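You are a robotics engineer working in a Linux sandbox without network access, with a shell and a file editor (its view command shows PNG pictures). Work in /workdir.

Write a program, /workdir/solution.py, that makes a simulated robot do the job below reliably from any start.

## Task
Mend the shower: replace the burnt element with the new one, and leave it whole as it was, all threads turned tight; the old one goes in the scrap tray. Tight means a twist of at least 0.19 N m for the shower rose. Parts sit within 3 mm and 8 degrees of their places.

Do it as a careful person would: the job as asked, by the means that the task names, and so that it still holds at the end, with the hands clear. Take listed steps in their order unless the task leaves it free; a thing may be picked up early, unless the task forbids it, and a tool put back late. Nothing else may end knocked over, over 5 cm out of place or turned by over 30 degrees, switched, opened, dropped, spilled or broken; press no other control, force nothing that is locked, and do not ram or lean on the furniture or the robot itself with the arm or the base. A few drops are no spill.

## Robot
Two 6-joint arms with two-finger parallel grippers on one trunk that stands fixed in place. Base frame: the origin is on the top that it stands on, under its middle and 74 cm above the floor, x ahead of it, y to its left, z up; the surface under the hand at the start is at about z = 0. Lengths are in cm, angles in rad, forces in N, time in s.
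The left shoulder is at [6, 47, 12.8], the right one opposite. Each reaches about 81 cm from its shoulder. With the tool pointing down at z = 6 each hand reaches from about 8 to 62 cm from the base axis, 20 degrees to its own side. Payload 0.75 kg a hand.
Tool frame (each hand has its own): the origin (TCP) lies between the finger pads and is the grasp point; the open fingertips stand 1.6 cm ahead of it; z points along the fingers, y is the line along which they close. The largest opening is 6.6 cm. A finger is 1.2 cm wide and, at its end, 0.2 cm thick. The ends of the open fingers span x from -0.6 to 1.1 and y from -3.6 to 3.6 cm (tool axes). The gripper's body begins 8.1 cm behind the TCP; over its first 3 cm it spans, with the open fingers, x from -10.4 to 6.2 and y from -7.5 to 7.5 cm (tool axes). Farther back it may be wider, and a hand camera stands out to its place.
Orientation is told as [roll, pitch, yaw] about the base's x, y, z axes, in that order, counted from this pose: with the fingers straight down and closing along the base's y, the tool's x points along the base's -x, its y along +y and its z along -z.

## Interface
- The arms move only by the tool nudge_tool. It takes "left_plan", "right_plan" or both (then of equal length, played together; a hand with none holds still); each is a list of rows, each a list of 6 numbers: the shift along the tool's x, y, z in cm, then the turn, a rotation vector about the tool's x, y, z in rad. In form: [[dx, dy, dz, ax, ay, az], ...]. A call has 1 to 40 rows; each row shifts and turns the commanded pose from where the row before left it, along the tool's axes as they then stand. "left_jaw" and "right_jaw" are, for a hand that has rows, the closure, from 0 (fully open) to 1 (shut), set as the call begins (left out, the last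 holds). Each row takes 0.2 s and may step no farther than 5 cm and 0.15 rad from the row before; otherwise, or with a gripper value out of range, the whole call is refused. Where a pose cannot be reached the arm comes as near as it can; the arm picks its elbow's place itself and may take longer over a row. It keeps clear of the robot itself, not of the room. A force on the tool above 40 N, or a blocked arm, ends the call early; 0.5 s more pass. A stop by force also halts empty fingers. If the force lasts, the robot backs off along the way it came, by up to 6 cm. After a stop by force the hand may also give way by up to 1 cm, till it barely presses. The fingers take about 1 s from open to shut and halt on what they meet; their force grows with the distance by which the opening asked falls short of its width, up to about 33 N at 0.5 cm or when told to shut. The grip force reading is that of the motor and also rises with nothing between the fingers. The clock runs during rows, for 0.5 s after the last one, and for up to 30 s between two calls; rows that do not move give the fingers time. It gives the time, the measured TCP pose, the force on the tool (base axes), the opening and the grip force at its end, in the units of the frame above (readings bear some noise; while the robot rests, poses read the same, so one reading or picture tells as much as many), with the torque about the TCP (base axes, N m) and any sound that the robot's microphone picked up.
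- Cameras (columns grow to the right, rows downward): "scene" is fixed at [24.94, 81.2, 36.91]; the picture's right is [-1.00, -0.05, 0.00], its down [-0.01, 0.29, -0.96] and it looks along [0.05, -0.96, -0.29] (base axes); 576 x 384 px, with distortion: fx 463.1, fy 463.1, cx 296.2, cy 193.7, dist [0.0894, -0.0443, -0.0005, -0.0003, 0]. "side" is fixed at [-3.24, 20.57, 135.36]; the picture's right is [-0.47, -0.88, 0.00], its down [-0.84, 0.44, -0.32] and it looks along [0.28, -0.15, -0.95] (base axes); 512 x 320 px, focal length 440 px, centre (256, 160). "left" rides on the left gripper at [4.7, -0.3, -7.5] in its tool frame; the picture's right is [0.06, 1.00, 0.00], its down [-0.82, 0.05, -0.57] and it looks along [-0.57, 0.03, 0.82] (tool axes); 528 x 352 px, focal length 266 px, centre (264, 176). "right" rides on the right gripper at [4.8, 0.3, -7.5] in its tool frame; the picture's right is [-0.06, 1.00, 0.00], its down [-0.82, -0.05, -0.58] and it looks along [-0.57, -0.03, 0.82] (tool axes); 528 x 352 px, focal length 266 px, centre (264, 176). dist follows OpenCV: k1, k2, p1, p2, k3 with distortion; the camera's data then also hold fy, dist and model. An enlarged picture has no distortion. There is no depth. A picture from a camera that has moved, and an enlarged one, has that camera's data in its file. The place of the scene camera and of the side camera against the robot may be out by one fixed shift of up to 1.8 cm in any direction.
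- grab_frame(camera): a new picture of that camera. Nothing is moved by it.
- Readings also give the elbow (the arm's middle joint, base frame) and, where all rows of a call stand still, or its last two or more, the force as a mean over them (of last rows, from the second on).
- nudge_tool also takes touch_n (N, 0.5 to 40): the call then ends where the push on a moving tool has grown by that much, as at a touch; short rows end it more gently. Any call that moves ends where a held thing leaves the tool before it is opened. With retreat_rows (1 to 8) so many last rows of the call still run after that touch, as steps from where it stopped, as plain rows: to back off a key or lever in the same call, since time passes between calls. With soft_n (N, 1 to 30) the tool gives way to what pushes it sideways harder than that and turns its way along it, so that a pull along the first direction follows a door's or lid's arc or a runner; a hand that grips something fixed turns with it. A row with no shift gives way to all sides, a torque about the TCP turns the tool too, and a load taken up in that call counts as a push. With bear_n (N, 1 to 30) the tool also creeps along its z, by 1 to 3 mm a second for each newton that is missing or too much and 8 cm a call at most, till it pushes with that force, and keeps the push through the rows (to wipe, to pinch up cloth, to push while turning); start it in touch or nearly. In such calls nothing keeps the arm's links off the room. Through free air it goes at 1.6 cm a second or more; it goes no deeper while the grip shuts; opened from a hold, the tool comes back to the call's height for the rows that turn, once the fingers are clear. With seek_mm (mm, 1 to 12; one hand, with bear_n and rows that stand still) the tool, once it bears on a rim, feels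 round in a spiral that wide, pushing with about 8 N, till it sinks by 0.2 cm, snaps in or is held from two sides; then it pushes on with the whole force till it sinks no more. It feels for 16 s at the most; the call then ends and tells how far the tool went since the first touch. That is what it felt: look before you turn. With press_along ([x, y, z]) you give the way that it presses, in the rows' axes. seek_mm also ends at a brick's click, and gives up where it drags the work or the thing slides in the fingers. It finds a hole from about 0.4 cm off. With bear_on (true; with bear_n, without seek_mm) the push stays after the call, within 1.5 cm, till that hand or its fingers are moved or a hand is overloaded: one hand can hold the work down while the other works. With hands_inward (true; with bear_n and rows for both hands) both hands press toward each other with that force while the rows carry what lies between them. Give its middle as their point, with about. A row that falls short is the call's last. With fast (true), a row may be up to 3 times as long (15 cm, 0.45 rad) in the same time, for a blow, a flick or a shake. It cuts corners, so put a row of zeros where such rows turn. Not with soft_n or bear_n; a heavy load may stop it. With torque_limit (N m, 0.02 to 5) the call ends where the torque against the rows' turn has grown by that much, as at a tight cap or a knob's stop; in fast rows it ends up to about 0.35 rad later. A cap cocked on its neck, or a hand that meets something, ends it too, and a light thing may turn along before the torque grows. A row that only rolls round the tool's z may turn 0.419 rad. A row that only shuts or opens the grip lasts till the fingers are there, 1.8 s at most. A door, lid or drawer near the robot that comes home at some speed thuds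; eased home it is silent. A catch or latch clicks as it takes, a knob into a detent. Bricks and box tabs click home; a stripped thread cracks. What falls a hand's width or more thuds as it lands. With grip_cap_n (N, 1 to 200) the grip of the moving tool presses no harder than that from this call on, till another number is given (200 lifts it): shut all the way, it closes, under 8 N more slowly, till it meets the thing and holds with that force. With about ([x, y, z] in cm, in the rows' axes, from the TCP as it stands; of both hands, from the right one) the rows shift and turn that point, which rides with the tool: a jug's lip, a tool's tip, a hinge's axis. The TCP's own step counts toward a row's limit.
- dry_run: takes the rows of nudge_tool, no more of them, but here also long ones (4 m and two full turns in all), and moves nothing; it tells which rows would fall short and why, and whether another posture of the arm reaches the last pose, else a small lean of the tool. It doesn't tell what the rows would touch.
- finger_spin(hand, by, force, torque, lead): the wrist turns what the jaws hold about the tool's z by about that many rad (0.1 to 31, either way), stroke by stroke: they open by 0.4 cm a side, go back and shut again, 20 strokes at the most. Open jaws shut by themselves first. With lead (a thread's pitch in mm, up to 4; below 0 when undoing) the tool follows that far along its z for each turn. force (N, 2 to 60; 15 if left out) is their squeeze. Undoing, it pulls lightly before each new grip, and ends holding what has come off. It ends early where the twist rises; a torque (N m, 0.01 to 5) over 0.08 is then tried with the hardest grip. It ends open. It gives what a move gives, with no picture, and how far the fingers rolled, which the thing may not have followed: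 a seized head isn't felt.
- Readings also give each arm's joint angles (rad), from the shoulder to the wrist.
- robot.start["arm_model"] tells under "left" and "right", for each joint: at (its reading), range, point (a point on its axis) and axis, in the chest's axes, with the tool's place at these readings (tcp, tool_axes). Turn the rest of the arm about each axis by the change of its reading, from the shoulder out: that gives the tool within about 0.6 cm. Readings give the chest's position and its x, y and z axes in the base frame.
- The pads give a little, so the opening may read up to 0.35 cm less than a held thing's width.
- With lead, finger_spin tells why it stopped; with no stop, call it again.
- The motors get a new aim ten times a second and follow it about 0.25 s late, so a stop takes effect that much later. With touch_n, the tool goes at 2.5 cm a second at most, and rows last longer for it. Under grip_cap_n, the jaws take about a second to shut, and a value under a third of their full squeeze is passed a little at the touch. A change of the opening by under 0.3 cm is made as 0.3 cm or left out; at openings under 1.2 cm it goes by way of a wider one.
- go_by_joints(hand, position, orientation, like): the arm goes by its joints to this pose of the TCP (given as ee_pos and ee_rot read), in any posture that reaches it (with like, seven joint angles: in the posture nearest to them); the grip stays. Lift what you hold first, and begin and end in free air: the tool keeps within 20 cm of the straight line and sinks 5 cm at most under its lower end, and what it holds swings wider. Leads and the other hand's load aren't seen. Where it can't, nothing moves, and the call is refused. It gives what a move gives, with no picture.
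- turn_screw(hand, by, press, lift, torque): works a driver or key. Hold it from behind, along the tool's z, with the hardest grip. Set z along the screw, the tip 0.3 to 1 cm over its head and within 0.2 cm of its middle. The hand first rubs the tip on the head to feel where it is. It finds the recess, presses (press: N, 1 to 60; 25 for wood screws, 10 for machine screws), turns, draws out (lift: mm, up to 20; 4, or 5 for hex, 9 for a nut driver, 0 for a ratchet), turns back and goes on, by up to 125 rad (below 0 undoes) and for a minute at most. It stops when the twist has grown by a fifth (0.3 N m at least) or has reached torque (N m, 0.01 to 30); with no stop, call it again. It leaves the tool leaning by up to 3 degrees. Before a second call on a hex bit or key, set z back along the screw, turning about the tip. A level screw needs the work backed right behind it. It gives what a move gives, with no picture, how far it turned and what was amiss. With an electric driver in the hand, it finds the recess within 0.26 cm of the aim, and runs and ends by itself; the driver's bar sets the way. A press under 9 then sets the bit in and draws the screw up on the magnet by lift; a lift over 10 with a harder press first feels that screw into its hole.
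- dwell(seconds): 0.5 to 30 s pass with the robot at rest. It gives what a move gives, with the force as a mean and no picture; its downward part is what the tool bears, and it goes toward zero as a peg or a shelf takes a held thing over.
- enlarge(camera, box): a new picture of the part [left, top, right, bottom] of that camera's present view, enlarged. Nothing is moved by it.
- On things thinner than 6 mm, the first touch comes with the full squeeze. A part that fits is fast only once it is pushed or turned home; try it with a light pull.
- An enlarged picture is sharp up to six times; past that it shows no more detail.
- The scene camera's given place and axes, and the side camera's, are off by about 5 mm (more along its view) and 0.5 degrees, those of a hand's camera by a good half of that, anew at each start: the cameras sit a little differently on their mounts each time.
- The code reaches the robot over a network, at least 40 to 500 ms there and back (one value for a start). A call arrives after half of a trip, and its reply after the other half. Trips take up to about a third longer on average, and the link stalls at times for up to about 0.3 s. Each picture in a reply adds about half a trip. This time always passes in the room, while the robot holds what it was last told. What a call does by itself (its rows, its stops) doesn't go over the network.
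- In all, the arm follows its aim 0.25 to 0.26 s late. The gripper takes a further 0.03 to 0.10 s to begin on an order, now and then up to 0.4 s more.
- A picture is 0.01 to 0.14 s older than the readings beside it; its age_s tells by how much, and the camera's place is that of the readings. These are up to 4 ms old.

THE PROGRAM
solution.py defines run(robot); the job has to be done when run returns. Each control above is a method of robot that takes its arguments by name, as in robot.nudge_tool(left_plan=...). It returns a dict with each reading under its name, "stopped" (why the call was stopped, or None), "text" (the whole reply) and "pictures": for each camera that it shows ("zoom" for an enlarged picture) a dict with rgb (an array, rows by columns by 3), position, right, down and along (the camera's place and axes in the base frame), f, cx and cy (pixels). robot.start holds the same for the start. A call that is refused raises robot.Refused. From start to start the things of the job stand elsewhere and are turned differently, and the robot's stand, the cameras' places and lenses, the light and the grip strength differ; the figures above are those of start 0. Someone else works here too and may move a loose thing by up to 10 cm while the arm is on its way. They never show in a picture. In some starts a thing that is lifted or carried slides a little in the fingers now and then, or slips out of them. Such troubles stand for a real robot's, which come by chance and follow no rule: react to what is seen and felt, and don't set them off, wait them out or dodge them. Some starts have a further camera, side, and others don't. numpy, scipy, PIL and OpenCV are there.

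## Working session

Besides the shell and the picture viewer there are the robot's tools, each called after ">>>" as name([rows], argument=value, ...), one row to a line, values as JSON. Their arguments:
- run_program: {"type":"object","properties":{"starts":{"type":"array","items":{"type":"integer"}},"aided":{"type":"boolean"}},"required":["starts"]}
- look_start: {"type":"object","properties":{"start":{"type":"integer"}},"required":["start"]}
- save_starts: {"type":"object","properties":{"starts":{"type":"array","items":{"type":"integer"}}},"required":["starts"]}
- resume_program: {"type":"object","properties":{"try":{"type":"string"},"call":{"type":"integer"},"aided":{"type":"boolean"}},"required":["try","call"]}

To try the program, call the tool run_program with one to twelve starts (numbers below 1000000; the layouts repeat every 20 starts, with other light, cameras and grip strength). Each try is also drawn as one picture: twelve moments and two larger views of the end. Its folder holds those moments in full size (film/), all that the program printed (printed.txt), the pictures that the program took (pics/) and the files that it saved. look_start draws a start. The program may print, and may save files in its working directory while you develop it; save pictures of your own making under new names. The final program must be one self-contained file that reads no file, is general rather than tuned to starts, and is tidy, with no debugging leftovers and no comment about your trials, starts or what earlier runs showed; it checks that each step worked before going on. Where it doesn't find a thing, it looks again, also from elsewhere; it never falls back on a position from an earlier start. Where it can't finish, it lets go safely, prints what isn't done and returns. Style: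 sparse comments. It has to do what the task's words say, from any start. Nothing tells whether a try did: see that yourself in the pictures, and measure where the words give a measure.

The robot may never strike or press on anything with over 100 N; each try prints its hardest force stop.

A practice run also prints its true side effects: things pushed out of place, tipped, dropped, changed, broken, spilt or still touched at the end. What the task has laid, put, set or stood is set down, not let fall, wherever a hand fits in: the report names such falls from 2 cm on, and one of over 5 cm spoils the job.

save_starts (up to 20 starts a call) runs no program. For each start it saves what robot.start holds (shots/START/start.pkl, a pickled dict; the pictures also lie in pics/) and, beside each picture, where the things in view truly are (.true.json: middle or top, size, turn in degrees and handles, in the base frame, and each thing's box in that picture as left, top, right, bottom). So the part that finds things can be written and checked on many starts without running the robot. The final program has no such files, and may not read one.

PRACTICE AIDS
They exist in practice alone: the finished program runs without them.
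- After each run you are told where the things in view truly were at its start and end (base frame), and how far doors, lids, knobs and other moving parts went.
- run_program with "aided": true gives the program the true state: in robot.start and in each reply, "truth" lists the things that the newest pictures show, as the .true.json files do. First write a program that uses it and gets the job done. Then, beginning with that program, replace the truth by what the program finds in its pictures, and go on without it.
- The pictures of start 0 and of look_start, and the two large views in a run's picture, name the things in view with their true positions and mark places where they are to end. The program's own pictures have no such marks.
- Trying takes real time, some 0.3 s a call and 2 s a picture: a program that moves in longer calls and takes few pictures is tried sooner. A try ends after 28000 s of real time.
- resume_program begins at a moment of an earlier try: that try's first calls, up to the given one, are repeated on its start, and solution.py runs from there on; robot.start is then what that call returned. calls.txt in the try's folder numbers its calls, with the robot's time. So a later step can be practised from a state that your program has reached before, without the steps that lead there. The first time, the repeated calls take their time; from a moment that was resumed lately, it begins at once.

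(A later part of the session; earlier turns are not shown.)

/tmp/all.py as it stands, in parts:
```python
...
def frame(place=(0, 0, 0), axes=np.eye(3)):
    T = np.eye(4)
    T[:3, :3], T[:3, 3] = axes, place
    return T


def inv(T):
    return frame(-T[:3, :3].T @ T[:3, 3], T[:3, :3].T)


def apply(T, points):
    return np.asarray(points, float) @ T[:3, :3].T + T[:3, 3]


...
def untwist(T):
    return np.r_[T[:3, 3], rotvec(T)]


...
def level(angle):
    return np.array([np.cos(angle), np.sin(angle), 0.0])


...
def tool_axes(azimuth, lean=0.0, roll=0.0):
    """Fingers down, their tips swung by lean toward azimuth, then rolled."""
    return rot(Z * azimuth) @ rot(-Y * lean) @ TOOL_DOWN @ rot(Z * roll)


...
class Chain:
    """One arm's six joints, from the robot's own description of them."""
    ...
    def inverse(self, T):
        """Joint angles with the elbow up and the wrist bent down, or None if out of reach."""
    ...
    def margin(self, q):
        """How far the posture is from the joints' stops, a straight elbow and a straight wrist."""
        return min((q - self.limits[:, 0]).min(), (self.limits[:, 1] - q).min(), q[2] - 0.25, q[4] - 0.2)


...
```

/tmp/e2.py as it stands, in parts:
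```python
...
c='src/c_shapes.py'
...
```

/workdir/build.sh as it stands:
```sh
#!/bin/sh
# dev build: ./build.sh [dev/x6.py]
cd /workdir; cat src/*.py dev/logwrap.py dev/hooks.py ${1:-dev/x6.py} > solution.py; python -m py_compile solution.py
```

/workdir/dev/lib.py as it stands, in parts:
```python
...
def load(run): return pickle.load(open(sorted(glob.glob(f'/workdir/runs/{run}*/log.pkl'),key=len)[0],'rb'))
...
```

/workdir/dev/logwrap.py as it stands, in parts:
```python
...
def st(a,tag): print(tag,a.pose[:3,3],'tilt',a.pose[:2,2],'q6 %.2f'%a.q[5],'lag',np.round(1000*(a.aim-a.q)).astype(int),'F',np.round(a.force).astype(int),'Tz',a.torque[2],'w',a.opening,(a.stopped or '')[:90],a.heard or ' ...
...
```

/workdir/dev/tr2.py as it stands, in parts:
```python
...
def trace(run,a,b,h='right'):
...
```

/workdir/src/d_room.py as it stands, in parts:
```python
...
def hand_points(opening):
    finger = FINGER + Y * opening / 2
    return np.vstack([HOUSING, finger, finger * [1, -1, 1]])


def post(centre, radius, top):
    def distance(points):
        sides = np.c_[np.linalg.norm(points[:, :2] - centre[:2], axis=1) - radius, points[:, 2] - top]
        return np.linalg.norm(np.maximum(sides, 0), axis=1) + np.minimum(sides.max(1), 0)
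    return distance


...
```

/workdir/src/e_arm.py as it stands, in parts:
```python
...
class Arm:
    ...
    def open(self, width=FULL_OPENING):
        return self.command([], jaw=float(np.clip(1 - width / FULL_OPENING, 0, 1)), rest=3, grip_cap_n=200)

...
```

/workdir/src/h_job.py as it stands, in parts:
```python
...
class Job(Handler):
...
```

```bash
cd /workdir && grep -H "!!" runs/0[34]*/trace.txt | cut -c1-210 | tail -60; echo; grep -h "would meet" runs/0[234]*/trace.txt | sed 's/.*(row [0-9]*: //' | cut -d';' -f1 | sort | uniq -c
```

```text
runs/044_start542/trace.txt:370 !! right stopped in row 8 (right hand): the torque grew by the amount asked; the commanded pose is now the measured one  [-5.  -4.   0.2] 5.35
runs/044_start544/trace.txt:113 !! right  pop [-1.4 -0.5 -8.5] 4.1
runs/044_start544/trace.txt:155 !! left  pop [ 1.6 -5.6 -3.5] 1.76
runs/044_start544/trace.txt:265 !! right  snap [9.  5.1 7.9] 1.79
runs/044_start544/trace.txt:321 !! right  snap [ 8.  12.4 19.7] 4.1
runs/044_start544/trace.txt:370 !! right  pop [0.  1.8 4.3] 5.34
runs/044_start544/trace.txt:371 !! right  snap [2.5 2.7 7.7] 5.34
runs/044_start544/trace.txt:400 !! right stopped in row 32 (right hand): the torque grew by the amount asked; the commanded pose is now the measured on  [1.2 1.2 1.8] 5.3
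runs/044_start546/trace.txt:111 !! right  pop [-2.1 -4.4 -9.3] 4.07
runs/044_start546/trace.txt:153 !! left  pop [-7.6 17.9  0.2] 1.73
runs/044_start546/trace.txt:274 !! right  snap [6.6 2.4 8.7] 1.79
runs/044_start546/trace.txt:338 !! right  snap [ 6.6  7.8 13.5] 4.07
runs/044_start546/trace.txt:418 !! right stopped in row 35 (right hand): the torque grew by the amount asked; the commanded pose is now the measured on  [1.9 3.6 2.2] 5.41
runs/044_start547/trace.txt:120 !! right  pop [7.8 6.4 0.8] 4.1
runs/044_start547/trace.txt:162 !! left  pop [-9.3 20.   0. ] 1.76
runs/044_start547/trace.txt:231 !! right  snap [ 2.7  7.1 16.1] 1.79
runs/044_start547/trace.txt:273 !! right row 2 (row 2: the arm would meet the robot's body; short by 0.6 cm and 0.0 rad)  [-1.4 -3.8 10.1] 6.59
runs/044_start547/trace.txt:284 !! right row 2 (row 2: the arm would meet the robot's body; short by 0.4 cm and 0.0 rad)  [-3.6 -3.7 10.3] 6.59
runs/044_start547/trace.txt:322 !! right  snap [4.5 3.9 9.8] 4.1
runs/044_start547/trace.txt:392 !! right stopped in row 34 (right hand): the torque grew by the amount asked; the commanded pose is now the measured on  [6.7 5.5 5.3] 5.34
runs/044_start548/trace.txt:115 !! right  pop [ 1.3 -0.5 -9.2] 4.08
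runs/044_start548/trace.txt:160 !! left  pop [-1.1  2.6 -5.5] 1.73
runs/044_start548/trace.txt:277 !! right  snap [12.6  7.1 14.9] 1.78
runs/044_start548/trace.txt:330 !! right  snap [ 8.1  8.3 16.9] 4.08
runs/044_start548/trace.txt:402 !! right stopped in row 32 (right hand): the torque grew by the amount asked; the commanded pose is now the measured on  [-3.9 -3.6  0.7] 5.32
runs/044_start549/trace.txt:116 !! right  pop [-1.7 -3.5 -8.3] 4.08
runs/044_start549/trace.txt:159 !! left  pop [-9.1 19.5 -0.1] 1.76
runs/044_start549/trace.txt:271 !! right  snap [6.  6.1 7.8] 1.79
runs/044_start549/trace.txt:340 !! right  snap [10.6  9.  15.8] 4.07
runs/044_start549/trace.txt:412 !! right stopped in row 34 (right hand): the torque grew by the amount asked; the commanded pose is now the measured on  [-0.5 -1.1  0.5] 5.36
runs/044_start550/trace.txt:115 !! right  pop [-1.5 -0.9 -8.6] 3.99
runs/044_start550/trace.txt:154 !! left  pop [-1.9  3.   0.4] 1.73
runs/044_start550/trace.txt:259 !! right  snap [12.2  9.5 15.9] 1.79
runs/044_start550/trace.txt:314 !! right  snap [ 4.9  8.4 12.1] 3.99
runs/044_start550/trace.txt:382 !! right stopped in row 34 (right hand): the torque grew by the amount asked; the commanded pose is now the measured on  [-2.2 -4.4  0.4] 5.4
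runs/044_start553/trace.txt:110 !! right  pop [-0.7 -2.3 -8.9] 4.08
runs/044_start553/trace.txt:156 !! left  pop [ 2.7 -4.1 -5.5] 1.73
runs/044_start553/trace.txt:257 !! right  snap [ 5.5  0.9 12.3] 1.79
runs/044_start553/trace.txt:316 !! right  snap [ 5.   5.9 13.4] 3.98
runs/044_start553/trace.txt:389 !! right stopped in row 33 (right hand): the torque grew by the amount asked; the commanded pose is now the measured on  [6.4 6.5 6.5] 5.33
runs/044_start554/trace.txt:128 !! right  pop [-2.2 -3.3 -7.8] 4.0
runs/044_start554/trace.txt:169 !! left  pop [-5.  12.4  0.7] 1.72
runs/044_start554/trace.txt:312 !! right  snap [ 4.9  3.5 10.3] 1.78
runs/044_start554/trace.txt:371 !! right  snap [ 8.  19.7 20.7] 3.96
runs/044_start554/trace.txt:445 !! right stopped in row 21 (right hand): the torque grew by the amount asked; the commanded pose is now the measured on  [ 4.1 10.2  6.1] 5.32
runs/044_start556/trace.txt:115 !! right  pop [ 2.6  0.3 -6.5] 4.09
runs/044_start556/trace.txt:158 !! left  pop [-11.5  21.4  -0.3] 1.71
runs/044_start556/trace.txt:267 !! right  snap [11.3  3.2 12. ] 1.8
runs/044_start556/trace.txt:325 !! right  snap [ 9.5 11.2 14.8] 4.09
runs/044_start556/trace.txt:403 !! right stopped in row 34 (right hand): the torque grew by the amount asked; the commanded pose is now the measured on  [-2.2 -3.5  0.2] 5.36
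runs/044_start559/trace.txt:113 !! right  pop [-6.7 -8.1 -3.1] 4.03
runs/044_start559/trace.txt:153 !! left  pop [-4.   9.   1.6] 1.78
runs/044_start559/trace.txt:269 !! right  snap [12.1 17.1 14.1] 1.79
runs/044_start559/trace.txt:324 !! right  snap [ 5.7  6.  14.7] 4.0
runs/044_start559/trace.txt:393 !! right stopped in row 8 (right hand): the torque grew by the amount asked; the commanded pose is now the measured one  [14.2 17.6 11.8] 5.4
runs/044_start569/trace.txt:115 !! right  pop [-1.4 -1.3 -8.6] 4.08
runs/044_start569/trace.txt:159 !! left  pop [-12.1  20.4  -0.5] 1.74
runs/044_start569/trace.txt:266 !! right  snap [10.9  5.3 10.3] 1.79
runs/044_start569/trace.txt:324 !! right  snap [ 9.1  9.1 11.6] 3.98
runs/044_start569/trace.txt:397 !! right stopped in row 32 (right hand): the torque grew by the amount asked; the commanded pose is now the measured on  [-3.7 -3.  -0.2] 5.38

      3 the arm would meet the robot's body
```

```bash
cd /workdir && python - <<'E'
import re,glob,numpy as np
for f in sorted(glob.glob('runs/04[124]_*/trace.txt')):
    t=open(f).read().splitlines()
    out=[]
    for name in('cup','rose'):
        ps=[]
        for l in t:
            m=re.match(r'\d+ spot %s sup ([\d.]+) n \d+ at \[([^\]]*)\]'%name,l)
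            if m and float(m.group(1))>0.6: ps.append(np.array(m.group(2).split(),float))
        if ps:
            p=ps[-1]; out.append('%s %s d=%.0f n=%d'%(name,np.round(p[:2]),np.hypot(p[0]-6,p[1]+47),len(ps)))
    print(f.split('/')[1],*out,[l for l in open(f.replace('trace','printed')).read().splitlines() if l.startswith('trouble')])
E
cat src/a_geom.py src/d_chain.py; cat dev/hooks.py dev/x6.py dev/x9.py; cat res.sh
```

```text
041_start506 cup [ 22. -30.] d=23 n=1 rose [ 35. -36.] d=31 n=1 []
041_start507 cup [ 24. -30.] d=25 n=1 rose [ 37. -36.] d=33 n=1 []
041_start508 cup [ 39. -32.] d=36 n=1 rose [ 23. -32.] d=23 n=1 []
041_start509 cup [ 19. -25.] d=25 n=3 rose [ 42. -34.] d=39 n=1 ['trouble: lost the new element 277', 'trouble: lost the cup 342']
041_start510 cup [ 39. -42.] d=33 n=1 rose [ 31. -31.] d=30 n=1 []
041_start511 cup [ 24. -28.] d=26 n=1 rose [ 37. -34.] d=33 n=1 ['trouble: lost the new element 218']
041_start512 cup [ 42. -42.] d=37 n=1 rose [ 35. -30.] d=34 n=4 ['trouble: lost the rose 90', 'trouble: lost the rose 114']
041_start513 cup [ 24. -30.] d=24 n=1 rose [ 37. -36.] d=32 n=1 []
041_start514 cup [ 41. -32.] d=38 n=1 rose [ 27. -27.] d=30 n=1 []
041_start515 cup [ 26. -34.] d=23 n=1 rose [ 44. -36.] d=40 n=1 []
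041_start516 cup [ 24. -34.] d=22 n=1 rose [ 44. -34.] d=40 n=1 []
041_start519 cup [ 24. -19.] d=33 n=1 rose [ 37. -27.] d=37 n=1 []
042_start520 cup [ 24. -34.] d=22 n=1 rose [ 37. -29.] d=36 n=1 []
042_start521 cup [ 41. -36.] d=36 n=1 rose [ 27. -30.] d=27 n=1 []
042_start523 cup [ 50. -30.] d=47 n=2 rose [ 37. -25.] d=38 n=1 ['trouble: the cup did not snap home 332']
042_start524 cup [ 24. -30.] d=24 n=1 rose [ 37. -36.] d=32 n=1 []
042_start525 cup [ 41. -42.] d=35 n=1 rose [ 27. -37.] d=24 n=1 []
042_start529 cup [ 24. -34.] d=22 n=1 rose [ 42. -34.] d=39 n=1 []
042_start532 cup [ 24. -36.] d=21 n=1 rose [ 37. -30.] d=35 n=1 []
042_start533 cup [ 22. -34.] d=20 n=1 rose [ 37. -36.] d=32 n=1 ['trouble: lost the new element 281']
042_start535 cup [ 24. -32.] d=23 n=1 rose [ 37. -36.] d=33 n=1 []
042_start536 cup [ 22. -34.] d=20 n=1 rose [ 37. -36.] d=32 n=1 []
042_start537 cup [ 22. -30.] d=23 n=1 rose [ 37. -31.] d=35 n=1 []
042_start538 cup [ 24. -32.] d=23 n=1 rose [ 37. -36.] d=33 n=1 []
044_start542 cup [ 27. -30.] d=27 n=1 rose [ 44. -34.] d=40 n=1 []
044_start544 cup [ 24. -30.] d=24 n=1 rose [ 37. -36.] d=33 n=1 []
044_start546 cup [ 22. -26.] d=26 n=1 rose [ 34. -29.] d=33 n=2 ['trouble: lost the rose 349']
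044_start547 cup [ 14. -33.] d=16 n=3 rose [ 37. -37.] d=33 n=1 ['trouble: lost the cup 242', 'trouble: something is in the way of the right hand 277']
044_start548 cup [ 24. -30.] d=24 n=1 rose [ 37. -36.] d=32 n=1 []
044_start549 cup [ 22. -34.] d=20 n=1 rose [ 37. -36.] d=32 n=1 []
044_start550 cup [ 39. -42.] d=33 n=1 rose [ 31. -30.] d=30 n=1 []
044_start553 cup [ 24. -30.] d=24 n=1 rose [ 37. -36.] d=32 n=1 []
044_start554 cup [ 41. -32.] d=38 n=1 rose [ 27. -27.] d=29 n=1 ['trouble: lost the new element 203']
044_start556 cup [ 22. -34.] d=20 n=1 rose [ 37. -36.] d=32 n=1 []
044_start559 cup [ 50. -32.] d=46 n=1 rose [ 37. -26.] d=37 n=1 []
044_start569 cup [ 22. -34.] d=20 n=1 rose [ 37. -35.] d=33 n=1 []
"""Mends an electric shower: swaps its burnt element for the new one.

Lengths are in cm. Poses are 4x4 matrices. The hand cameras find every part by
fitting its known outline to the picture.
"""
import contextlib
import itertools
import re

import cv2
import numpy as np
from scipy import ndimage
from scipy.optimize import least_squares
from scipy.spatial import cKDTree
from scipy.spatial.transform import Rotation

X, Y, Z = np.eye(3)
TOOL_DOWN = np.diag([-1.0, 1.0, -1.0])


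class Trouble(Exception):
    """A step did not work."""


class Blocked(Trouble):
    """An arm does not get to a pose."""


class Lost(Trouble):
    """A thing is not in the hand, or not where it was."""

    def __init__(self, thing):
        super().__init__(f'lost the {thing.name}')
        self.thing = thing


# ---------------------------------------------------------------- geometry

def rot(vector):
    return cv2.Rodrigues(np.asarray(vector, float).reshape(3))[0]


def rotvec(matrix):
    return Rotation.from_matrix(matrix[:3, :3]).as_rotvec()


def frame(place=(0, 0, 0), axes=np.eye(3)):
    T = np.eye(4)
    T[:3, :3], T[:3, 3] = axes, place
    return T


def inv(T):
    return frame(-T[:3, :3].T @ T[:3, 3], T[:3, :3].T)


def apply(T, points):
    return np.asarray(points, float) @ T[:3, :3].T + T[:3, 3]


def twist(x):
    return frame(x[:3], rot(x[3:6]))


def untwist(T):
    return np.r_[T[:3, 3], rotvec(T)]


def nearest_rotation(matrix):
    u, _, v = np.linalg.svd(matrix)
    return u @ v


def offset(a, b):
    """Shift and turn, in the base's axes, from pose a to pose b."""
    return np.r_[b[:3, 3] - a[:3, 3], rotvec(b[:3, :3] @ a[:3, :3].T)]


def moved(T, by):
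    return frame(T[:3, 3] + by[:3], rot(by[3:]) @ T[:3, :3])


def shifted(T, by):
    return frame(T[:3, 3] + by, T[:3, :3])


def unit(v):
    return v / np.maximum(np.linalg.norm(v, axis=-1, keepdims=True), 1e-9)


def length(v):
    return float(np.linalg.norm(v))


def wrap(angle, period=2 * np.pi):
    return (angle + period / 2) % period - period / 2


def heading(v):
    return float(np.arctan2(v[1], v[0]))


def level(angle):
    return np.array([np.cos(angle), np.sin(angle), 0.0])


def angle_between(a, b):
    return float(np.arccos(np.clip(unit(a) @ unit(b), -1, 1)))


def turn_onto(a, b):
    """The smallest rotation that takes direction a to direction b."""
    return rot(unit(np.cross(a, b)) * angle_between(a, b))


def tool_axes(azimuth, lean=0.0, roll=0.0):
    """Fingers down, their tips swung by lean toward azimuth, then rolled."""
    return rot(Z * azimuth) @ rot(-Y * lean) @ TOOL_DOWN @ rot(Z * roll)



# ---------------------------------------------------------------- kinematics

def angle_about(axis, a, b):
    """The turn about axis that takes a toward b."""
    return float(np.arctan2(np.cross(a, b) @ axis, a @ b - (a @ axis) * (b @ axis)))


class Chain:
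    """One arm's six joints, from the robot's own description of them."""

    def __init__(self, model, chest):
        self.used = [i for i, axis in enumerate(model['axis']) if any(axis)]
        self.limits = np.array(model['range'])[self.used]
        self.axes = unit(np.array(model['axis'])[self.used])
        self.points = np.array(model['point'])[self.used] + chest
        self.tool = frame(np.array(model['tcp']) + chest, nearest_rotation(np.array(model['tool_axes']).T))
        self.tool, self.axes, self.points = self.links(-np.array(model['at'])[self.used])
        self.shoulder, self.elbow, self.wrist = self.points[[1, 2, 4]]
        self.wrist_in_tool = apply(inv(self.tool), self.wrist)
        self.roll_sense = np.sign(self.axes[5] @ self.tool[:3, 2])

    def links(self, q):
        """The tool's pose and each joint's axis and place."""
        T, axes, points = np.eye(4), [], []
        for axis, point, angle in zip(self.axes, self.points, q):
            axes.append(T[:3, :3] @ axis)
            points.append(apply(T, point))
            R = rot(axis * angle)
            T = T @ frame(point - R @ point, R)
        return T @ self.tool, np.array(axes), np.array(points)

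    def forward(self, q):
        return self.links(q)[0]

    def jacobian(self, q):
        T, axes, points = self.links(q)
        return np.vstack([np.cross(axes, T[:3, 3] - points).T, axes.T])

    def inverse(self, T):
        """Joint angles with the elbow up and the wrist bent down, or None if out of reach."""
        upper, fore = self.elbow - self.shoulder, self.wrist - self.elbow
        reach = apply(T, self.wrist_in_tool) - self.shoulder
        cosine = (reach @ reach - upper @ upper - fore @ fore) / (2 * length(upper) * length(fore))
        if abs(cosine) > 1:
            return None
        a = self.axes
        q = np.zeros(6)
        q[2] = np.arccos(cosine) - angle_about(a[2], upper, fore)
        q[0] = angle_about(a[0], np.cross(a[1], Z), reach)
        q[1] = angle_about(a[1], upper + rot(a[2] * q[2]) @ fore, rot(-a[0] * q[0]) @ reach)
        arm = rot(a[0] * q[0]) @ rot(a[1] * q[1]) @ rot(a[2] * q[2])
        wrist = arm.T @ T[:3, :3] @ self.tool[:3, :3].T
        q[4] = angle_between(a[5], wrist @ a[5])
        q[3] = angle_about(a[3], np.cross(a[4], a[5]), wrist @ a[5])
        rest = rot(-a[4] * q[4]) @ rot(-a[3] * q[3]) @ wrist
        q[5] = angle_about(a[5], a[4], rest @ a[4])
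        return self.refine(T, q, 1)

    def refine(self, T, q, rounds=3):
        """The joint angles near q that give this pose."""
        weights = np.array([1, 1, 1, 20, 20, 20.0])
        for _ in range(rounds):
            J, miss = self.jacobian(q) * weights[:, None], offset(self.forward(q), T) * weights
            q = q + np.linalg.solve(J.T @ J + 0.01 * np.eye(6), J.T @ miss)
        return q

    def margin(self, q):
        """How far the posture is from the joints' stops, a straight elbow and a straight wrist."""
        return min((q - self.limits[:, 0]).min(), (self.limits[:, 1] - q).min(), q[2] - 0.25, q[4] - 0.2)
_look = Arm.look
def look(self, points=None, border=12):
    v = _look(self, points, border)
    import inspect; tag = inspect.stack()[1].function
    self.robot.note(tag=tag, pose=v.pose, tool=self.pose, opening=float(self.opening), S=self.bias.shower, hand=self.hand,
                    held=self.held and (self.held.name, self.held.grip)); return v
Arm.look = look
_locate = locate
def locate(view, model, poses, reach, spread, keep=4, prior=None):
    import inspect; f = _locate(view, model, poses, reach, spread, keep, prior); fr = inspect.stack()[1]
    loc = fr.frame.f_locals; name = loc['thing'].name if 'thing' in loc else ''
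    LOG.append(f"{len(ROBOT.calls)} {fr.function} {name} sup {f.support:.2f} n {f.count} at {f.pose[:3,3].round(2)} off {offset(poses[0], f.pose).round(3) if len(poses) == 1 else ''}")
    if ROBOT.notes and 'pose' in ROBOT.notes[-1]: ROBOT.notes[-1].setdefault('fits', []).append((fr.function, name, f.pose, f.support, outline(view, model, f.pose)[1]))
    return f
LOG = []
def log(*a): LOG.append(f'{len(ROBOT.calls)} ' + ' '.join(map(str, a)))
def run(robot):
    global ROBOT
    ROBOT = robot = Logged(robot); t0 = _time.time()
    try: explore(robot)
    finally:
        robot.save(); open('trace.txt', 'w').write('\n'.join(LOG) + '\n'); print('real %.0f s' % (_time.time() - t0))
def _wrap(cls, name):
    f = getattr(cls, name)
    def g(self, *a, **k):
        if name not in ('check_grip', 'measure') and self.bias.shower is not None and not any('snap' in x and x['n'] == len(ROBOT.calls) for x in ROBOT.notes[-4:]): ROBOT.note(snap=snapshot(self), step=name)
        log('>', name, *[getattr(x, 'name', None) or getattr(x, 'hand', '') for x in a]); r = f(self, *a, **k)
        if r is not None and name in ('measure', 'force', 'check_grip', 'pull', 'inspect'): log('<', name, np.round(np.asarray(r, float), 3), (untwist(a[0].held.grip).round(3) if name == 'check_grip' else ''))
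        return r
    setattr(cls, name, g)
for _n in dir(Job):
    if _n in ('take', 'let_go', 'set_down', 'park', 'force', 'pull_out', 'measure', 'enter', 'push_home', 'relay', 'lay_in_tray', 'find', 'sweep', 'inspect', 'grip_rose', 'check_grip', 'regain', 'free_hands', 'fit', 'pull', 'pick_lying', 'tip_flat', 'start_thread', 'check_tray', 'stand_up', 'rose_sits') or _n.startswith(('take_', 'put_', 'scrap_', 'fit_')): _wrap(Job, _n)
_take = Arm.take
def take(self, reply):
    _take(self, reply)
    if self.stopped or reply.get('heard'): log('!!', self.hand, (self.stopped or '')[:110], reply.get('heard') or '', self.force, self.opening)
Arm.take = take

# snapshots: state at each wrapped step, for resume_program
def snapshot(J):
    arms = {a.hand: {k: (v.name if isinstance(v, Thing) else v) for k, v in a.__dict__.items() if k not in ('robot', 'bias', 'room', 'chain', 'reply')} for a in (J.left, J.right)}
    plain = {k: v for k, v in J.__dict__.items() if isinstance(v, (float, int, bool, np.ndarray)) or k == 'blobs'}
    return pickle.dumps(dict(arms=arms, shower=J.bias.shower, sight=[(s[0].hand,) + tuple(s[1:]) for s in J.bias.sightings], plain=plain,
                things={t.name: (t.pose, t.grip, t.last_seen, t.done) for t in J.things}, seated=[t.name for t in J.seated], busy=J.busy and J.busy.hand, bare=np.packbits(J.table.bare)))
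def restored(robot, run, n):
    import glob
    L = pickle.load(open(sorted(glob.glob(f'/workdir/runs/{run}*/log.pkl'), key=len)[0], 'rb')); robot.start = L['start']; robot.calls = L['calls'][:n]
    robot.notes = [x for x in L['notes'] if x['n'] <= n]
    S = pickle.loads([x for x in L['notes'] if x['n'] == n and 'snap' in x][0]['snap']); J = Job(robot); T = {t.name: t for t in J.things}
    for a in (J.left, J.right):
        a.__dict__.update(S['arms'][a.hand]); a.held = T.get(a.held); a.sound = getattr(a, 'sound', None)
    J.__dict__.update(S['plain']); J.bias.shower = S['shower']; J.bias.sightings = [(getattr(J, s[0]),) + s[1:] for s in S['sight']]; J.bias.update()
    J.blobs = [c for b in J.blobs for c in ([b] if len(b) == 3 else [(k, *b) for k in T])]
    J.seated = [T[k] for k in S['seated']]; J.busy = S['busy'] and getattr(J, S['busy'])
    J.table.bare = np.unpackbits(S['bare'])[:J.table.bare.size].reshape(J.table.bare.shape) > 0
    for k, v in S['things'].items():
        J.record(T[k], v[0]); T[k].grip = v[1]
        if len(v) > 2: T[k].last_seen, T[k].done = v[2:]
    J.record_shower(); J.record_clutter()
    for a in (J.left, J.right):
        if a is not J.busy: a.stand()
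    return J
_tinit = Trouble.__init__
def _trouble(self, *a):
    Exception.__init__(self, *a); print('trouble:', self, len(ROBOT.calls)); log('TROUBLE', self)
Trouble.__init__ = _trouble
def explore(robot):
    J=Job(robot)
    try: J.survey(); J.mend()
    except Trouble as t:
        print('GAVE UP', len(robot.calls), t); robot.note(snap=snapshot(J), step='trouble')
# test harness: lets the held thing go once, part of the way through a carry
import fcntl, inspect
SCENES = [('rose', 0, 0.5), ('cup', 0, 0.5), ('burnt element', 0, 0.4), ('new element', 1, 0.5), ('cup', 1, 0.5), ('rose', 1, 0.5),
          ('rose', 0, 0.05), ('cup', 0, 0.05), ('burnt element', 0, 0.03), ('new element', 1, 0.97), ('cup', 1, 0.85), ('new element', 1, 0.75)]
def inject(J, scene):
    name, back, share = scene; orig = Arm.command; state = dict(armed=True)
    def command(self, aims, *a, **k):
        names = [f.function for f in inspect.stack()[1:8]]
        if state['armed'] and self.held and self.held.name == name and 'travel' in names and 'relay' not in names and (J.burnt.done == bool(back)):
            state['armed'] = False; path = [self.aim] + aims
            fine = np.vstack([np.linspace(u, v, 20) for u, v in zip(path, path[1:])]); P = np.array([self.chain.forward(q)[:3, 3] for q in fine])
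            s = np.r_[0, np.cumsum(np.linalg.norm(np.diff(P[:, :2], axis=0), axis=1))]; i = int(np.searchsorted(s, share * s[-1]))
            orig(self, path[1:i // 20 + 1] + [fine[i]])
            print('DROP', scene, 'at call', len(ROBOT.calls), apply(self.pose @ self.held.grip, self.held.middle).round(1))
            for jaw in (0.0, 1.0): r = ROBOT.nudge_tool(**{self.hand + '_plan': [[0.0] * 6] * 6, self.hand + '_jaw': jaw})
            orig(self, [])
        return orig(self, aims, *a, **k)
    Arm.command = command
def explore(robot):
    with open('/tmp/inject_n', 'a+') as f:
        fcntl.flock(f, fcntl.LOCK_EX); f.seek(0); n = len(f.read()); f.write('x')
    J = Job(robot); inject(J, SCENES[n % len(SCENES)]); print('scene', n, SCENES[n % len(SCENES)])
    try: J.survey(); J.mend()
    except Trouble as t:
        print('GAVE UP', len(robot.calls), t); robot.note(snap=snapshot(J), step='trouble'); J.give_up()
TRIES = 3
#!/bin/sh
# resume build: ./res.sh RUN N [dev/x8.py]
cd /workdir; (cat src/*.py dev/logwrap.py dev/hooks.py; echo "RUN,N='$1',$2"; cat ${3:-dev/x8.py}) > solution.py; python -m py_compile solution.py
```

```bash
cd /workdir && cat > dev/x12.py <<'E'
def explore(robot):
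    J = Job(robot); arm = J.right; sh = arm.chain.shoulder; out = []
    first = True
    for az in (0.0, 0.5, 1.0):
        for z in (0.6, 4.6, 6.9):
            for swing, lean in ((0, 0), (0, 0.35), (0, 0.6), (0, -0.3), (0.8, 0), (1.57, 0), (-1.57, 0), (1.57, 0.35)):
                ds = np.arange(28, 7.9, -0.6)
                poses = [arm.read, frame((*(sh + 28 * level(az))[:2], 20), tool_axes(az + swing, lean))] + [frame((*(sh + d * level(az))[:2], z), tool_axes(az + swing, lean)) for d in ds]
                rows = [untwist(inv(a) @ b).tolist() for a, b in zip(poses, poses[1:])]
                r = robot.r.dry_run(right_plan=rows) if hasattr(robot, 'r') else robot.dry_run(right_plan=rows)
                out.append((az, z, swing, lean, ds, r['text']))
                if first: print(r['text'][:1500]); first = False
    pickle.dump(out, open('probe.pkl', 'wb'))
E
cat dev/logwrap.py | head -40; ./build.sh dev/x12.py
```

```text
# ---- dev only
import pickle, time as _time
np.set_printoptions(precision=3, suppress=True, linewidth=200)
class Logged:
    def __init__(s, robot):
        s._r = robot; s.start = robot.start; s.Refused = robot.Refused; s.calls = []; s.notes = []
    def __getattr__(s, name):
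        def call(**kw):
            r = getattr(s._r, name)(**kw); s.calls.append((name, kw, {k: v for k, v in r.items() if k != 'text' or 'pictures' not in r or not r['pictures']})); return r
        return call
    def note(s, **kw): s.notes.append(dict(kw, n=len(s.calls)))
    def save(s): pickle.dump(dict(start=s.start, calls=s.calls, notes=s.notes), open('log.pkl', 'wb'))
def resumed(robot, run, n):
    import glob
    L = pickle.load(open(sorted(glob.glob(f'/workdir/runs/{run}*/log.pkl'), key=len)[0], 'rb')); robot.start = L['start']; robot.calls = L['calls'][:n]
    bias, room = Bias(), Room(); arms = []
    for h in ('left', 'right'):
        a = Arm(robot, h, bias, room); C = a.read
        for name, kw, r in L['calls'][:n]:
            if h + '_ee_pos' in r and name != 'grab_frame' and name != 'enlarge':
                a.take(r)
                for row in kw.get(h + '_plan', []): C = C @ twist(np.array(row))
                if r['stopped'] and h + '_plan' in kw: C = a.read
        a.aim = a.chain.refine(C, a.q); a.heard.clear(); arms.append(a)
    return arms
def st(a,tag): print(tag,a.pose[:3,3],'tilt',a.pose[:2,2],'q6 %.2f'%a.q[5],'lag',np.round(1000*(a.aim-a.q)).astype(int),'F',np.round(a.force).astype(int),'Tz',a.torque[2],'w',a.opening,(a.stopped or '')[:90],a.heard or ''); a.heard.clear()
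def run(robot):
    robot=Logged(robot)
    try: explore(robot)
    finally: robot.save()
```

>>> run_program(starts=[0], aided=true)

```text
start 0: the program crashed; ended at 0 s after 0 calls; force stops 0; side effects: none; picture: runs/045_start0/film.png
truly, at the start (base frame, cm): new element middle [22.0, -1.0, 1.0], turned 143.0 degrees; shower rose middle [36.5, -10.0, 11.1], turned -90.0 degrees; shower scrap top [36.5, 23.0, 0.4], turned -90.0 degrees; slotted block middle [35.0, 7.0, 0.8], turned -90.0 degrees; scrap tray middle [36.5, 23.0, 1.5], turned -90.0 degrees; shower leaflet middle [62.1, -23.1, 13.3], turned -100.0 degrees
truly, at the end (base frame, cm): new element middle [22.0, -1.0, 1.0], turned 143.0 degrees; shower rose middle [36.5, -10.0, 11.1], turned -90.0 degrees; shower scrap top [36.5, 23.0, 0.4], turned -90.0 degrees; slotted block middle [35.0, 7.0, 0.8], turned -90.0 degrees; scrap tray middle [36.5, 23.0, 1.5], turned -90.0 degrees; shower leaflet middle [62.1, -23.1, 13.3], turned -100.0 degrees
real 0 s
Traceback (most recent call last):
  File "solution.py", line 1977, in run
    try: explore(robot)
         ~~~~~~~^^^^^^^
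  File "solution.py", line 2033, in explore
    r = robot.r.dry_run(right_plan=rows) if hasattr(robot, 'r') else robot.dry_run(right_plan=rows)
        ^^^^^^^^^^^^^^^
AttributeError: 'function' object has no attribute 'dry_run'
```

```bash
cd /workdir && sed -i "s/r = robot.r.dry_run(right_plan=rows) if hasattr(robot, 'r') else robot.dry_run/r = robot.dry_run/" dev/x12.py && ./build.sh dev/x12.py
```

```text
(no output)
```

>>> run_program(starts=[0], aided=true)

```text
start 0: the program ran to its end; ended at 12 s after 72 calls; force stops 0; side effects: none; picture: runs/046_start0/film.png
truly, at the start (base frame, cm): new element middle [22.0, -1.0, 1.0], turned 143.0 degrees; shower rose middle [36.5, -10.0, 11.1], turned -90.0 degrees; shower scrap top [36.5, 23.0, 0.4], turned -90.0 degrees; slotted block middle [35.0, 7.0, 0.8], turned -90.0 degrees; scrap tray middle [36.5, 23.0, 1.5], turned -90.0 degrees; shower leaflet middle [62.1, -23.1, 13.3], turned -100.0 degrees
truly, at the end (base frame, cm): new element middle [22.0, -1.0, 1.0], turned 143.0 degrees; shower rose middle [36.5, -10.0, 11.1], turned -90.0 degrees; shower scrap top [36.5, 23.0, 0.4], turned -90.0 degrees; slotted block middle [35.0, 7.0, 0.8], turned -90.0 degrees; scrap tray middle [36.5, 23.0, 1.5], turned -90.0 degrees; shower leaflet middle [62.1, -23.1, 13.3], turned -100.0 degrees
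right hand would fall short: row 22, 23, 24, 25, 26, 27, 28, 29, 30, 31, 32, 33, 34, 35 (row 22: the arm would meet the robot's body; short by 0.4 cm and 0.0 rad; no clear posture reaches the last pose from here)
real 21 s
```

```bash
cd /workdir && cat dev/lib.py; cat > /tmp/p.py <<'E'
exec(open('/workdir/dev/lib.py').read())
out=pickle.load(open('runs/046_start0/probe.pkl','rb'))
L=load('046'); st=L['start']; c=Chain(st['arm_model']['right'],np.array(st['chest position'])); sh=c.shoulder; print(sh)
for az,z,swing,lean,ds,t in out:
    m=re.search(r'\(row (\d+): ([^;]*);',t)
    if not m: print(az,z,swing,lean,'ok',t[:80]); continue
    k=int(m.group(1))-2
    if k<0: print(az,z,swing,lean,t[:200]); continue
    d=ds[k]; T=frame((*(sh+d*level(az))[:2],z),tool_axes(az+swing,lean)); P=apply(T,hand_points(6.6)); q=c.inverse(T)
    r=np.hypot(*(P-sh).T[:2]); i=r.argmin()
    print(az,z,swing,lean,'d %.1f'%d,m.group(2)[:40],'min r %.1f at z %.1f'%(r[i],P[i,2]),'margin %.2f'%c.margin(q),'base %.1f'%post(sh,12,5)(P).min(), 'trunk %.1f'%post(np.zeros(2),5.5,45)(P).min())
E
python /tmp/p.py
```

```text
import glob, pickle, sys, os
src=''.join(open(f).read() for f in sorted(glob.glob('/workdir/src/*.py')))
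exec(compile(src,'<src>','exec'))
np.set_printoptions(precision=3, suppress=True, linewidth=200)
def load(run): return pickle.load(open(sorted(glob.glob(f'/workdir/runs/{run}*/log.pkl'),key=len)[0],'rb'))
def readpose(r,h): return frame(r[h+'_ee_pos'], Rotation.from_euler('xyz', r[h+'_ee_rot']).as_matrix()@TOOL_DOWN)
def draw(view, model=None, pose=None, img=None, color=(255,0,255), k=1):
    if img is None:
        img=view.rgb.copy(); img[view.hidden]=img[view.hidden]//2+np.uint8([0,0,90])
        if k!=1: img=cv2.resize(img,None,fx=k,fy=k,interpolation=cv2.INTER_CUBIC)
    if model is not None:
        e,px,n,s=outline(view,model,pose)
        for p in px[view.shows(px)]: cv2.circle(img,(int(round((p[0]+.5)*k-.5)),int(round((p[1]+.5)*k-.5))),1 if k>1 else 0,color,-1); 
        if k==1:
            for p in px[view.shows(px)]: img[int(round(p[1])):int(round(p[1]))+2,int(round(p[0])):int(round(p[0]))+2]=color
    return img
def sheet(ims, out='/workdir/pics/m.png', cols=3, w=None):
    if w: ims=[cv2.resize(i,(w,int(w*2/3)),interpolation=cv2.INTER_AREA) for i in ims]
    h,w=max(i.shape[0] for i in ims),max(i.shape[1] for i in ims); rows=(len(ims)+cols-1)//cols
    W=np.zeros((rows*h,cols*w,3),np.uint8)
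    for k,i in enumerate(ims): W[k//cols*h:k//cols*h+i.shape[0],k%cols*w:k%cols*w+i.shape[1]]=i
    cv2.imwrite(out,W[...,::-1])
def label(img,t): 
    img=np.ascontiguousarray(img); cv2.putText(img,str(t),(4,16),0,0.5,(0,0,0),3); cv2.putText(img,str(t),(4,16),0,0.5,(255,255,0),1); return img
def mounts(L):
    out={}
    for s in L['shots']:
        if s['tag']=='finger' and s['box'] is not None and s['r'][s['cam']+'_grip_width']>6:
            h=s['cam']; v=View(s['pic']); v.pose=inv(readpose(s['r'],h))@v.pose; m=fingers_model(s['r'][h+'_grip_width'])
            p=search_outline(v,m,[np.eye(4)],0.9)[0]; f=fit_outline(v,m,p,[.4,.4,.4,.005,.005,.005],(20,12,8,5,3,2),prior=np.eye(4))
            out[h]=(v.pose,inv(f.pose)@v.pose,f.support)
    return out
def bundle(V, poses, maker, d, free, reaches, spread=(1,1,1,.08,.08,.08), sig=0.5):
    d=dict(d); d0=dict(d); poses=list(poses); pri=list(poses); spread=np.array(spread,float)
    for reach in reaches:
        data=[]
        for v,p in zip(V,poses):
            eye=apply(inv(p),v.pose[:3,3]); full=maker(d)(eye,False); e,f,n,w=match_edges(v,maker(d),p,reach)
            data.append((eye,cKDTree(full[:,:6]).query(e[:,:6])[1],f,n,w,len(full)))
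        for it in range(3):
            H=np.eye(len(free))/sig**2; g=np.array([d[k]-d0[k] for k in free])/sig**2; keep=[]; allm=[]
            for v,p,p0,(eye,idx,f,n,w,N) in zip(V,poses,pri,data):
                def miss(pts,x=np.zeros(6)): return ((v.project(apply(p@twist(x),pts))-f)*n).sum(1)
                def pts(dd):
                    E=maker(dd)(eye,False); return E[idx,:3] if len(E)==N else None
                P=pts(d)
                if P is None: keep.append(None); continue
                m=miss(P); Jp=np.array([miss(P,s)-m for s in np.eye(6)*1e-4]).T*1e4
                Jd=np.array([(lambda Q: miss(Q)-m if Q is not None else 0*m)(pts({**d,k:d[k]+1e-4})) for k in free]).T*1e4
                W=w/(1+(m/(.35*reach))**2)**2; allm.append(m[w>.4])
                A=Jp.T@(Jp*W[:,None])+np.diag(spread**-2); B=Jp.T@(Jd*W[:,None]); a=Jp.T@(W*m)+untwist(inv(p0)@p)/spread**2
                H+=Jd.T@(Jd*W[:,None])-B.T@np.linalg.solve(A,B); g+=Jd.T@(W*m)-B.T@np.linalg.solve(A,a); keep.append((A,B,a))
            dx=-np.linalg.solve(H,g)
            for k,x in zip(free,dx): d[k]+=x
            poses=[p if k is None else p@twist(-np.linalg.solve(k[0],k[2]+k[1]@dx)) for p,k in zip(poses,keep)]
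    print({k:round(float(d[k]),3) for k in free},'med',np.median(abs(np.concatenate(allm))))
    return d,poses
def noted_views(L,*tags):
    V=[]
    for n in L['notes']:
        if n.get('tag') in tags:
            name,kw,r=L['calls'][n['n']-1]; pic=list(r['pictures'].values())[0]
            v=View(pic,n['pose']); hide_fingers(v,n['tool'],n.get('opening',6.59)); v.n=n; V.append(v)
    return V
def offline(run,n):
    """The Job as it was at snapshot n, with no robot behind it."""
    G=globals()
    if 'restored' not in G: exec(open('/workdir/dev/logwrap.py').read()+open('/workdir/dev/hooks.py').read(),G)
    class R: start=None; Refused=Exception
    G['ROBOT']=r=G['Logged'](R()); return G['restored'](r,run,n)
[  5.99 -47.    12.79]
0.0 0.6 0 0 d 16.0 the arm would meet the robot's body min r 9.9 at z 11.6 margin 0.37 base 2.7 trunk 38.3
0.0 0.6 0 0.35 d 19.0 the arm would meet the robot's body min r 9.5 at z 8.8 margin 0.13 base 0.5 trunk 38.1
0.0 0.6 0 0.6 d 20.2 the arm would meet the robot's body min r 8.9 at z 6.2 margin -0.16 base -1.1 trunk 37.7
0.0 0.6 0 -0.3 d 11.2 the arm would meet the robot's body min r 7.6 at z 9.6 margin 0.39 base -1.3 trunk 37.4
0.0 0.6 0.8 0 d 16.6 the arm would meet the robot's body min r 9.6 at z 11.6 margin 0.38 base -0.3 trunk 38.2
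0.0 0.6 1.57 0 d 17.8 the arm would meet the robot's body min r 10.3 at z 11.6 margin 0.42 base 0.2 trunk 36.6
0.0 0.6 -1.57 0 d 17.8 the arm would meet the robot's body min r 10.3 at z 11.6 margin 0.42 base 0.2 trunk 40.3
0.0 0.6 1.57 0.35 d 17.8 the arm would meet the robot's body min r 10.3 at z 12.3 margin 0.45 base -0.1 trunk 39.6
0.0 4.6 0 0 d 12.4 the arm would meet the robot's body min r 6.3 at z 15.6 margin 0.34 base 0.0 trunk 36.9
0.0 4.6 0 0.35 d 14.2 the arm would meet the robot's body min r 4.7 at z 12.8 margin 0.20 base 1.3 trunk 36.3
0.0 4.6 0 0.6 d 20.2 the arm would meet the robot's body min r 8.9 at z 10.2 margin 0.10 base 2.3 trunk 37.7
0.0 4.6 0 -0.3 d 11.8 the arm would meet the robot's body min r 8.2 at z 13.6 margin 0.47 base -0.8 trunk 37.6
0.0 4.6 0.8 0 d 15.4 the arm would meet the robot's body min r 8.5 at z 15.6 margin 0.42 base 0.0 trunk 37.7
0.0 4.6 1.57 0 d 16.0 the arm would meet the robot's body min r 8.5 at z 15.6 margin 0.44 base 0.0 trunk 35.7
0.0 4.6 -1.57 0 d 16.0 the arm would meet the robot's body min r 8.5 at z 15.6 margin 0.44 base 0.0 trunk 39.5
0.0 4.6 1.57 0.35 d 16.0 the arm would meet the robot's body min r 8.5 at z 16.3 margin 0.45 base -0.3 trunk 38.8
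0.0 6.9 0 0 d 11.8 the arm would meet the robot's body min r 5.7 at z 17.9 margin 0.39 base 0.3 trunk 36.7
0.0 6.9 0 0.35 d 12.4 the arm would meet the robot's body min r 3.0 at z 15.1 margin 0.24 base 0.8 trunk 35.7
0.0 6.9 0 0.6 d 15.4 the arm would meet the robot's body min r 4.2 at z 12.5 margin 0.15 base 3.2 trunk 36.0
0.0 6.9 0 -0.3 d 11.8 the arm would meet the robot's body min r 8.2 at z 15.9 margin 0.51 base 0.3 trunk 37.6
0.0 6.9 0.8 0 d 14.8 the arm would meet the robot's body min r 7.9 at z 17.9 margin 0.46 base 0.3 trunk 37.5
0.0 6.9 1.57 0 d 15.4 the arm would meet the robot's body min r 7.9 at z 17.9 margin 0.47 base 0.3 trunk 35.5
0.0 6.9 -1.57 0 d 15.4 the arm would meet the robot's body min r 7.9 at z 17.9 margin 0.47 base 0.3 trunk 39.3
0.0 6.9 1.57 0.35 d 15.4 the arm would meet the robot's body min r 7.9 at z 18.6 margin 0.48 base 0.2 trunk 38.5
0.5 0.6 0 0 d 16.6 the arm would meet the robot's body min r 10.4 at z 11.6 margin 0.38 base 3.1 trunk 31.1
0.5 0.6 0 0.35 d 19.6 the arm would meet the robot's body min r 10.1 at z 8.8 margin 0.13 base 0.5 trunk 31.1
0.5 0.6 0 0.6 d 20.8 the arm would meet the robot's body min r 9.5 at z 6.2 margin -0.14 base -0.5 trunk 31.1
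0.5 0.6 0 -0.3 d 11.2 the arm would meet the robot's body min r 7.6 at z 9.6 margin 0.39 base -1.3 trunk 31.1
0.5 0.6 0.8 0 d 16.6 the arm would meet the robot's body min r 9.6 at z 11.6 margin 0.38 base -0.3 trunk 29.3
0.5 0.6 1.57 0 d 18.4 the arm would meet the robot's body min r 10.9 at z 11.6 margin 0.44 base 0.5 trunk 28.2
0.5 0.6 -1.57 0 d 18.4 the arm would meet the robot's body min r 10.9 at z 11.6 margin 0.44 base 0.5 trunk 32.4
0.5 0.6 1.57 0.35 d 18.4 the arm would meet the robot's body min r 10.9 at z 12.3 margin 0.47 base 0.5 trunk 31.6
0.5 4.6 0 0 d 11.8 the arm would meet the robot's body min r 5.7 at z 15.6 margin 0.33 base -0.5 trunk 31.1
0.5 4.6 0 0.35 d 14.2 the arm would meet the robot's body min r 4.7 at z 12.8 margin 0.20 base 1.3 trunk 31.2
0.5 4.6 0 0.6 d 20.8 the arm would meet the robot's body min r 9.5 at z 10.2 margin 0.08 base 2.3 trunk 31.1
0.5 4.6 0 -0.3 d 11.8 the arm would meet the robot's body min r 8.2 at z 13.6 margin 0.47 base -0.8 trunk 31.1
0.5 4.6 0.8 0 d 16.0 the arm would meet the robot's body min r 9.1 at z 15.6 margin 0.44 base 0.4 trunk 29.3
0.5 4.6 1.57 0 d 16.6 the arm would meet the robot's body min r 9.1 at z 15.6 margin 0.45 base 0.3 trunk 28.2
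0.5 4.6 -1.57 0 d 16.6 the arm would meet the robot's body min r 9.1 at z 15.6 margin 0.45 base 0.3 trunk 32.4
0.5 4.6 1.57 0.35 d 16.6 the arm would meet the robot's body min r 9.1 at z 16.3 margin 0.47 base 0.3 trunk 31.6
0.5 6.9 0 0 d 11.2 the arm would meet the robot's body min r 5.1 at z 17.9 margin 0.37 base 0.3 trunk 31.2
0.5 6.9 0 0.35 d 11.8 the arm would meet the robot's body min r 2.4 at z 15.1 margin 0.23 base 0.3 trunk 31.4
0.5 6.9 0 0.6 d 15.4 the arm would meet the robot's body min r 4.2 at z 12.5 margin 0.15 base 3.2 trunk 31.3
0.5 6.9 0 -0.3 d 11.8 the arm would meet the robot's body min r 8.2 at z 15.9 margin 0.51 base 0.3 trunk 31.1
0.5 6.9 0.8 0 d 14.8 the arm would meet the robot's body min r 7.9 at z 17.9 margin 0.46 base 0.3 trunk 29.2
0.5 6.9 1.57 0 d 15.4 the arm would meet the robot's body min r 7.9 at z 17.9 margin 0.47 base 0.3 trunk 28.2
0.5 6.9 -1.57 0 d 15.4 the arm would meet the robot's body min r 7.9 at z 17.9 margin 0.47 base 0.3 trunk 32.4
0.5 6.9 1.57 0.35 d 15.4 the arm would meet the robot's body min r 7.9 at z 18.6 margin 0.48 base 0.2 trunk 31.6
1.0 0.6 0 0 d 16.0 the arm would meet the robot's body min r 9.9 at z 11.6 margin 0.37 base 2.7 trunk 22.6
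1.0 0.6 0 0.35 d 19.0 the arm would meet the robot's body min r 9.5 at z 8.8 margin 0.13 base 0.5 trunk 22.7
1.0 0.6 0 0.6 d 20.2 the arm would meet the robot's body min r 8.9 at z 6.2 margin -0.16 base -1.1 trunk 23.3
1.0 0.6 0 -0.3 d 11.2 the arm would meet the robot's body min r 7.6 at z 9.6 margin 0.39 base -1.3 trunk 23.7
1.0 0.6 0.8 0 d 15.4 the arm would meet the robot's body min r 8.5 at z 11.6 margin 0.35 base -1.0 trunk 20.7
1.0 0.6 1.57 0 d 17.8 the arm would meet the robot's body min r 10.3 at z 11.6 margin 0.42 base 0.2 trunk 19.8
1.0 0.6 -1.57 0 d 17.8 the arm would meet the robot's body min r 10.3 at z 11.6 margin 0.42 base 0.2 trunk 23.3
1.0 0.6 1.57 0.35 d 17.8 the arm would meet the robot's body min r 10.3 at z 12.3 margin 0.45 base -0.1 trunk 22.6
1.0 4.6 0 0 d 11.8 the arm would meet the robot's body min r 5.7 at z 15.6 margin 0.33 base -0.5 trunk 25.3
1.0 4.6 0 0.35 d 14.2 the arm would meet the robot's body min r 4.7 at z 12.8 margin 0.20 base 1.3 trunk 25.7
1.0 4.6 0 0.6 d 20.2 the arm would meet the robot's body min r 8.9 at z 10.2 margin 0.10 base 2.3 trunk 23.3
1.0 4.6 0 -0.3 d 11.8 the arm would meet the robot's body min r 8.2 at z 13.6 margin 0.47 base -0.8 trunk 23.3
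1.0 4.6 0.8 0 d 14.2 the arm would meet the robot's body min r 7.4 at z 15.6 margin 0.39 base -1.0 trunk 21.4
1.0 4.6 1.57 0 d 16.6 the arm would meet the robot's body min r 9.1 at z 15.6 margin 0.45 base 0.3 trunk 20.6
1.0 4.6 -1.57 0 d 16.0 the arm would meet the robot's body min r 8.5 at z 15.6 margin 0.44 base 0.0 trunk 24.3
1.0 4.6 1.57 0.35 d 16.6 the arm would meet the robot's body min r 9.1 at z 16.3 margin 0.47 base 0.3 trunk 23.3
1.0 6.9 0 0 d 11.8 the arm would meet the robot's body min r 5.7 at z 17.9 margin 0.39 base 0.3 trunk 25.3
1.0 6.9 0 0.35 d 12.4 the arm would meet the robot's body min r 3.0 at z 15.1 margin 0.24 base 0.8 trunk 26.7
1.0 6.9 0 0.6 d 15.4 the arm would meet the robot's body min r 4.2 at z 12.5 margin 0.15 base 3.2 trunk 26.4
1.0 6.9 0 -0.3 d 11.8 the arm would meet the robot's body min r 8.2 at z 15.9 margin 0.51 base 0.3 trunk 23.3
1.0 6.9 0.8 0 d 13.6 the arm would meet the robot's body min r 6.9 at z 17.9 margin 0.43 base 0.3 trunk 21.8
1.0 6.9 1.57 0 d 15.4 the arm would meet the robot's body min r 7.9 at z 17.9 margin 0.47 base 0.3 trunk 21.4
1.0 6.9 -1.57 0 d 15.4 the arm would meet the robot's body min r 7.9 at z 17.9 margin 0.47 base 0.3 trunk 24.6
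1.0 6.9 1.57 0.35 d 15.4 the arm would meet the robot's body min r 7.9 at z 18.6 margin 0.48 base 0.2 trunk 24.0
```

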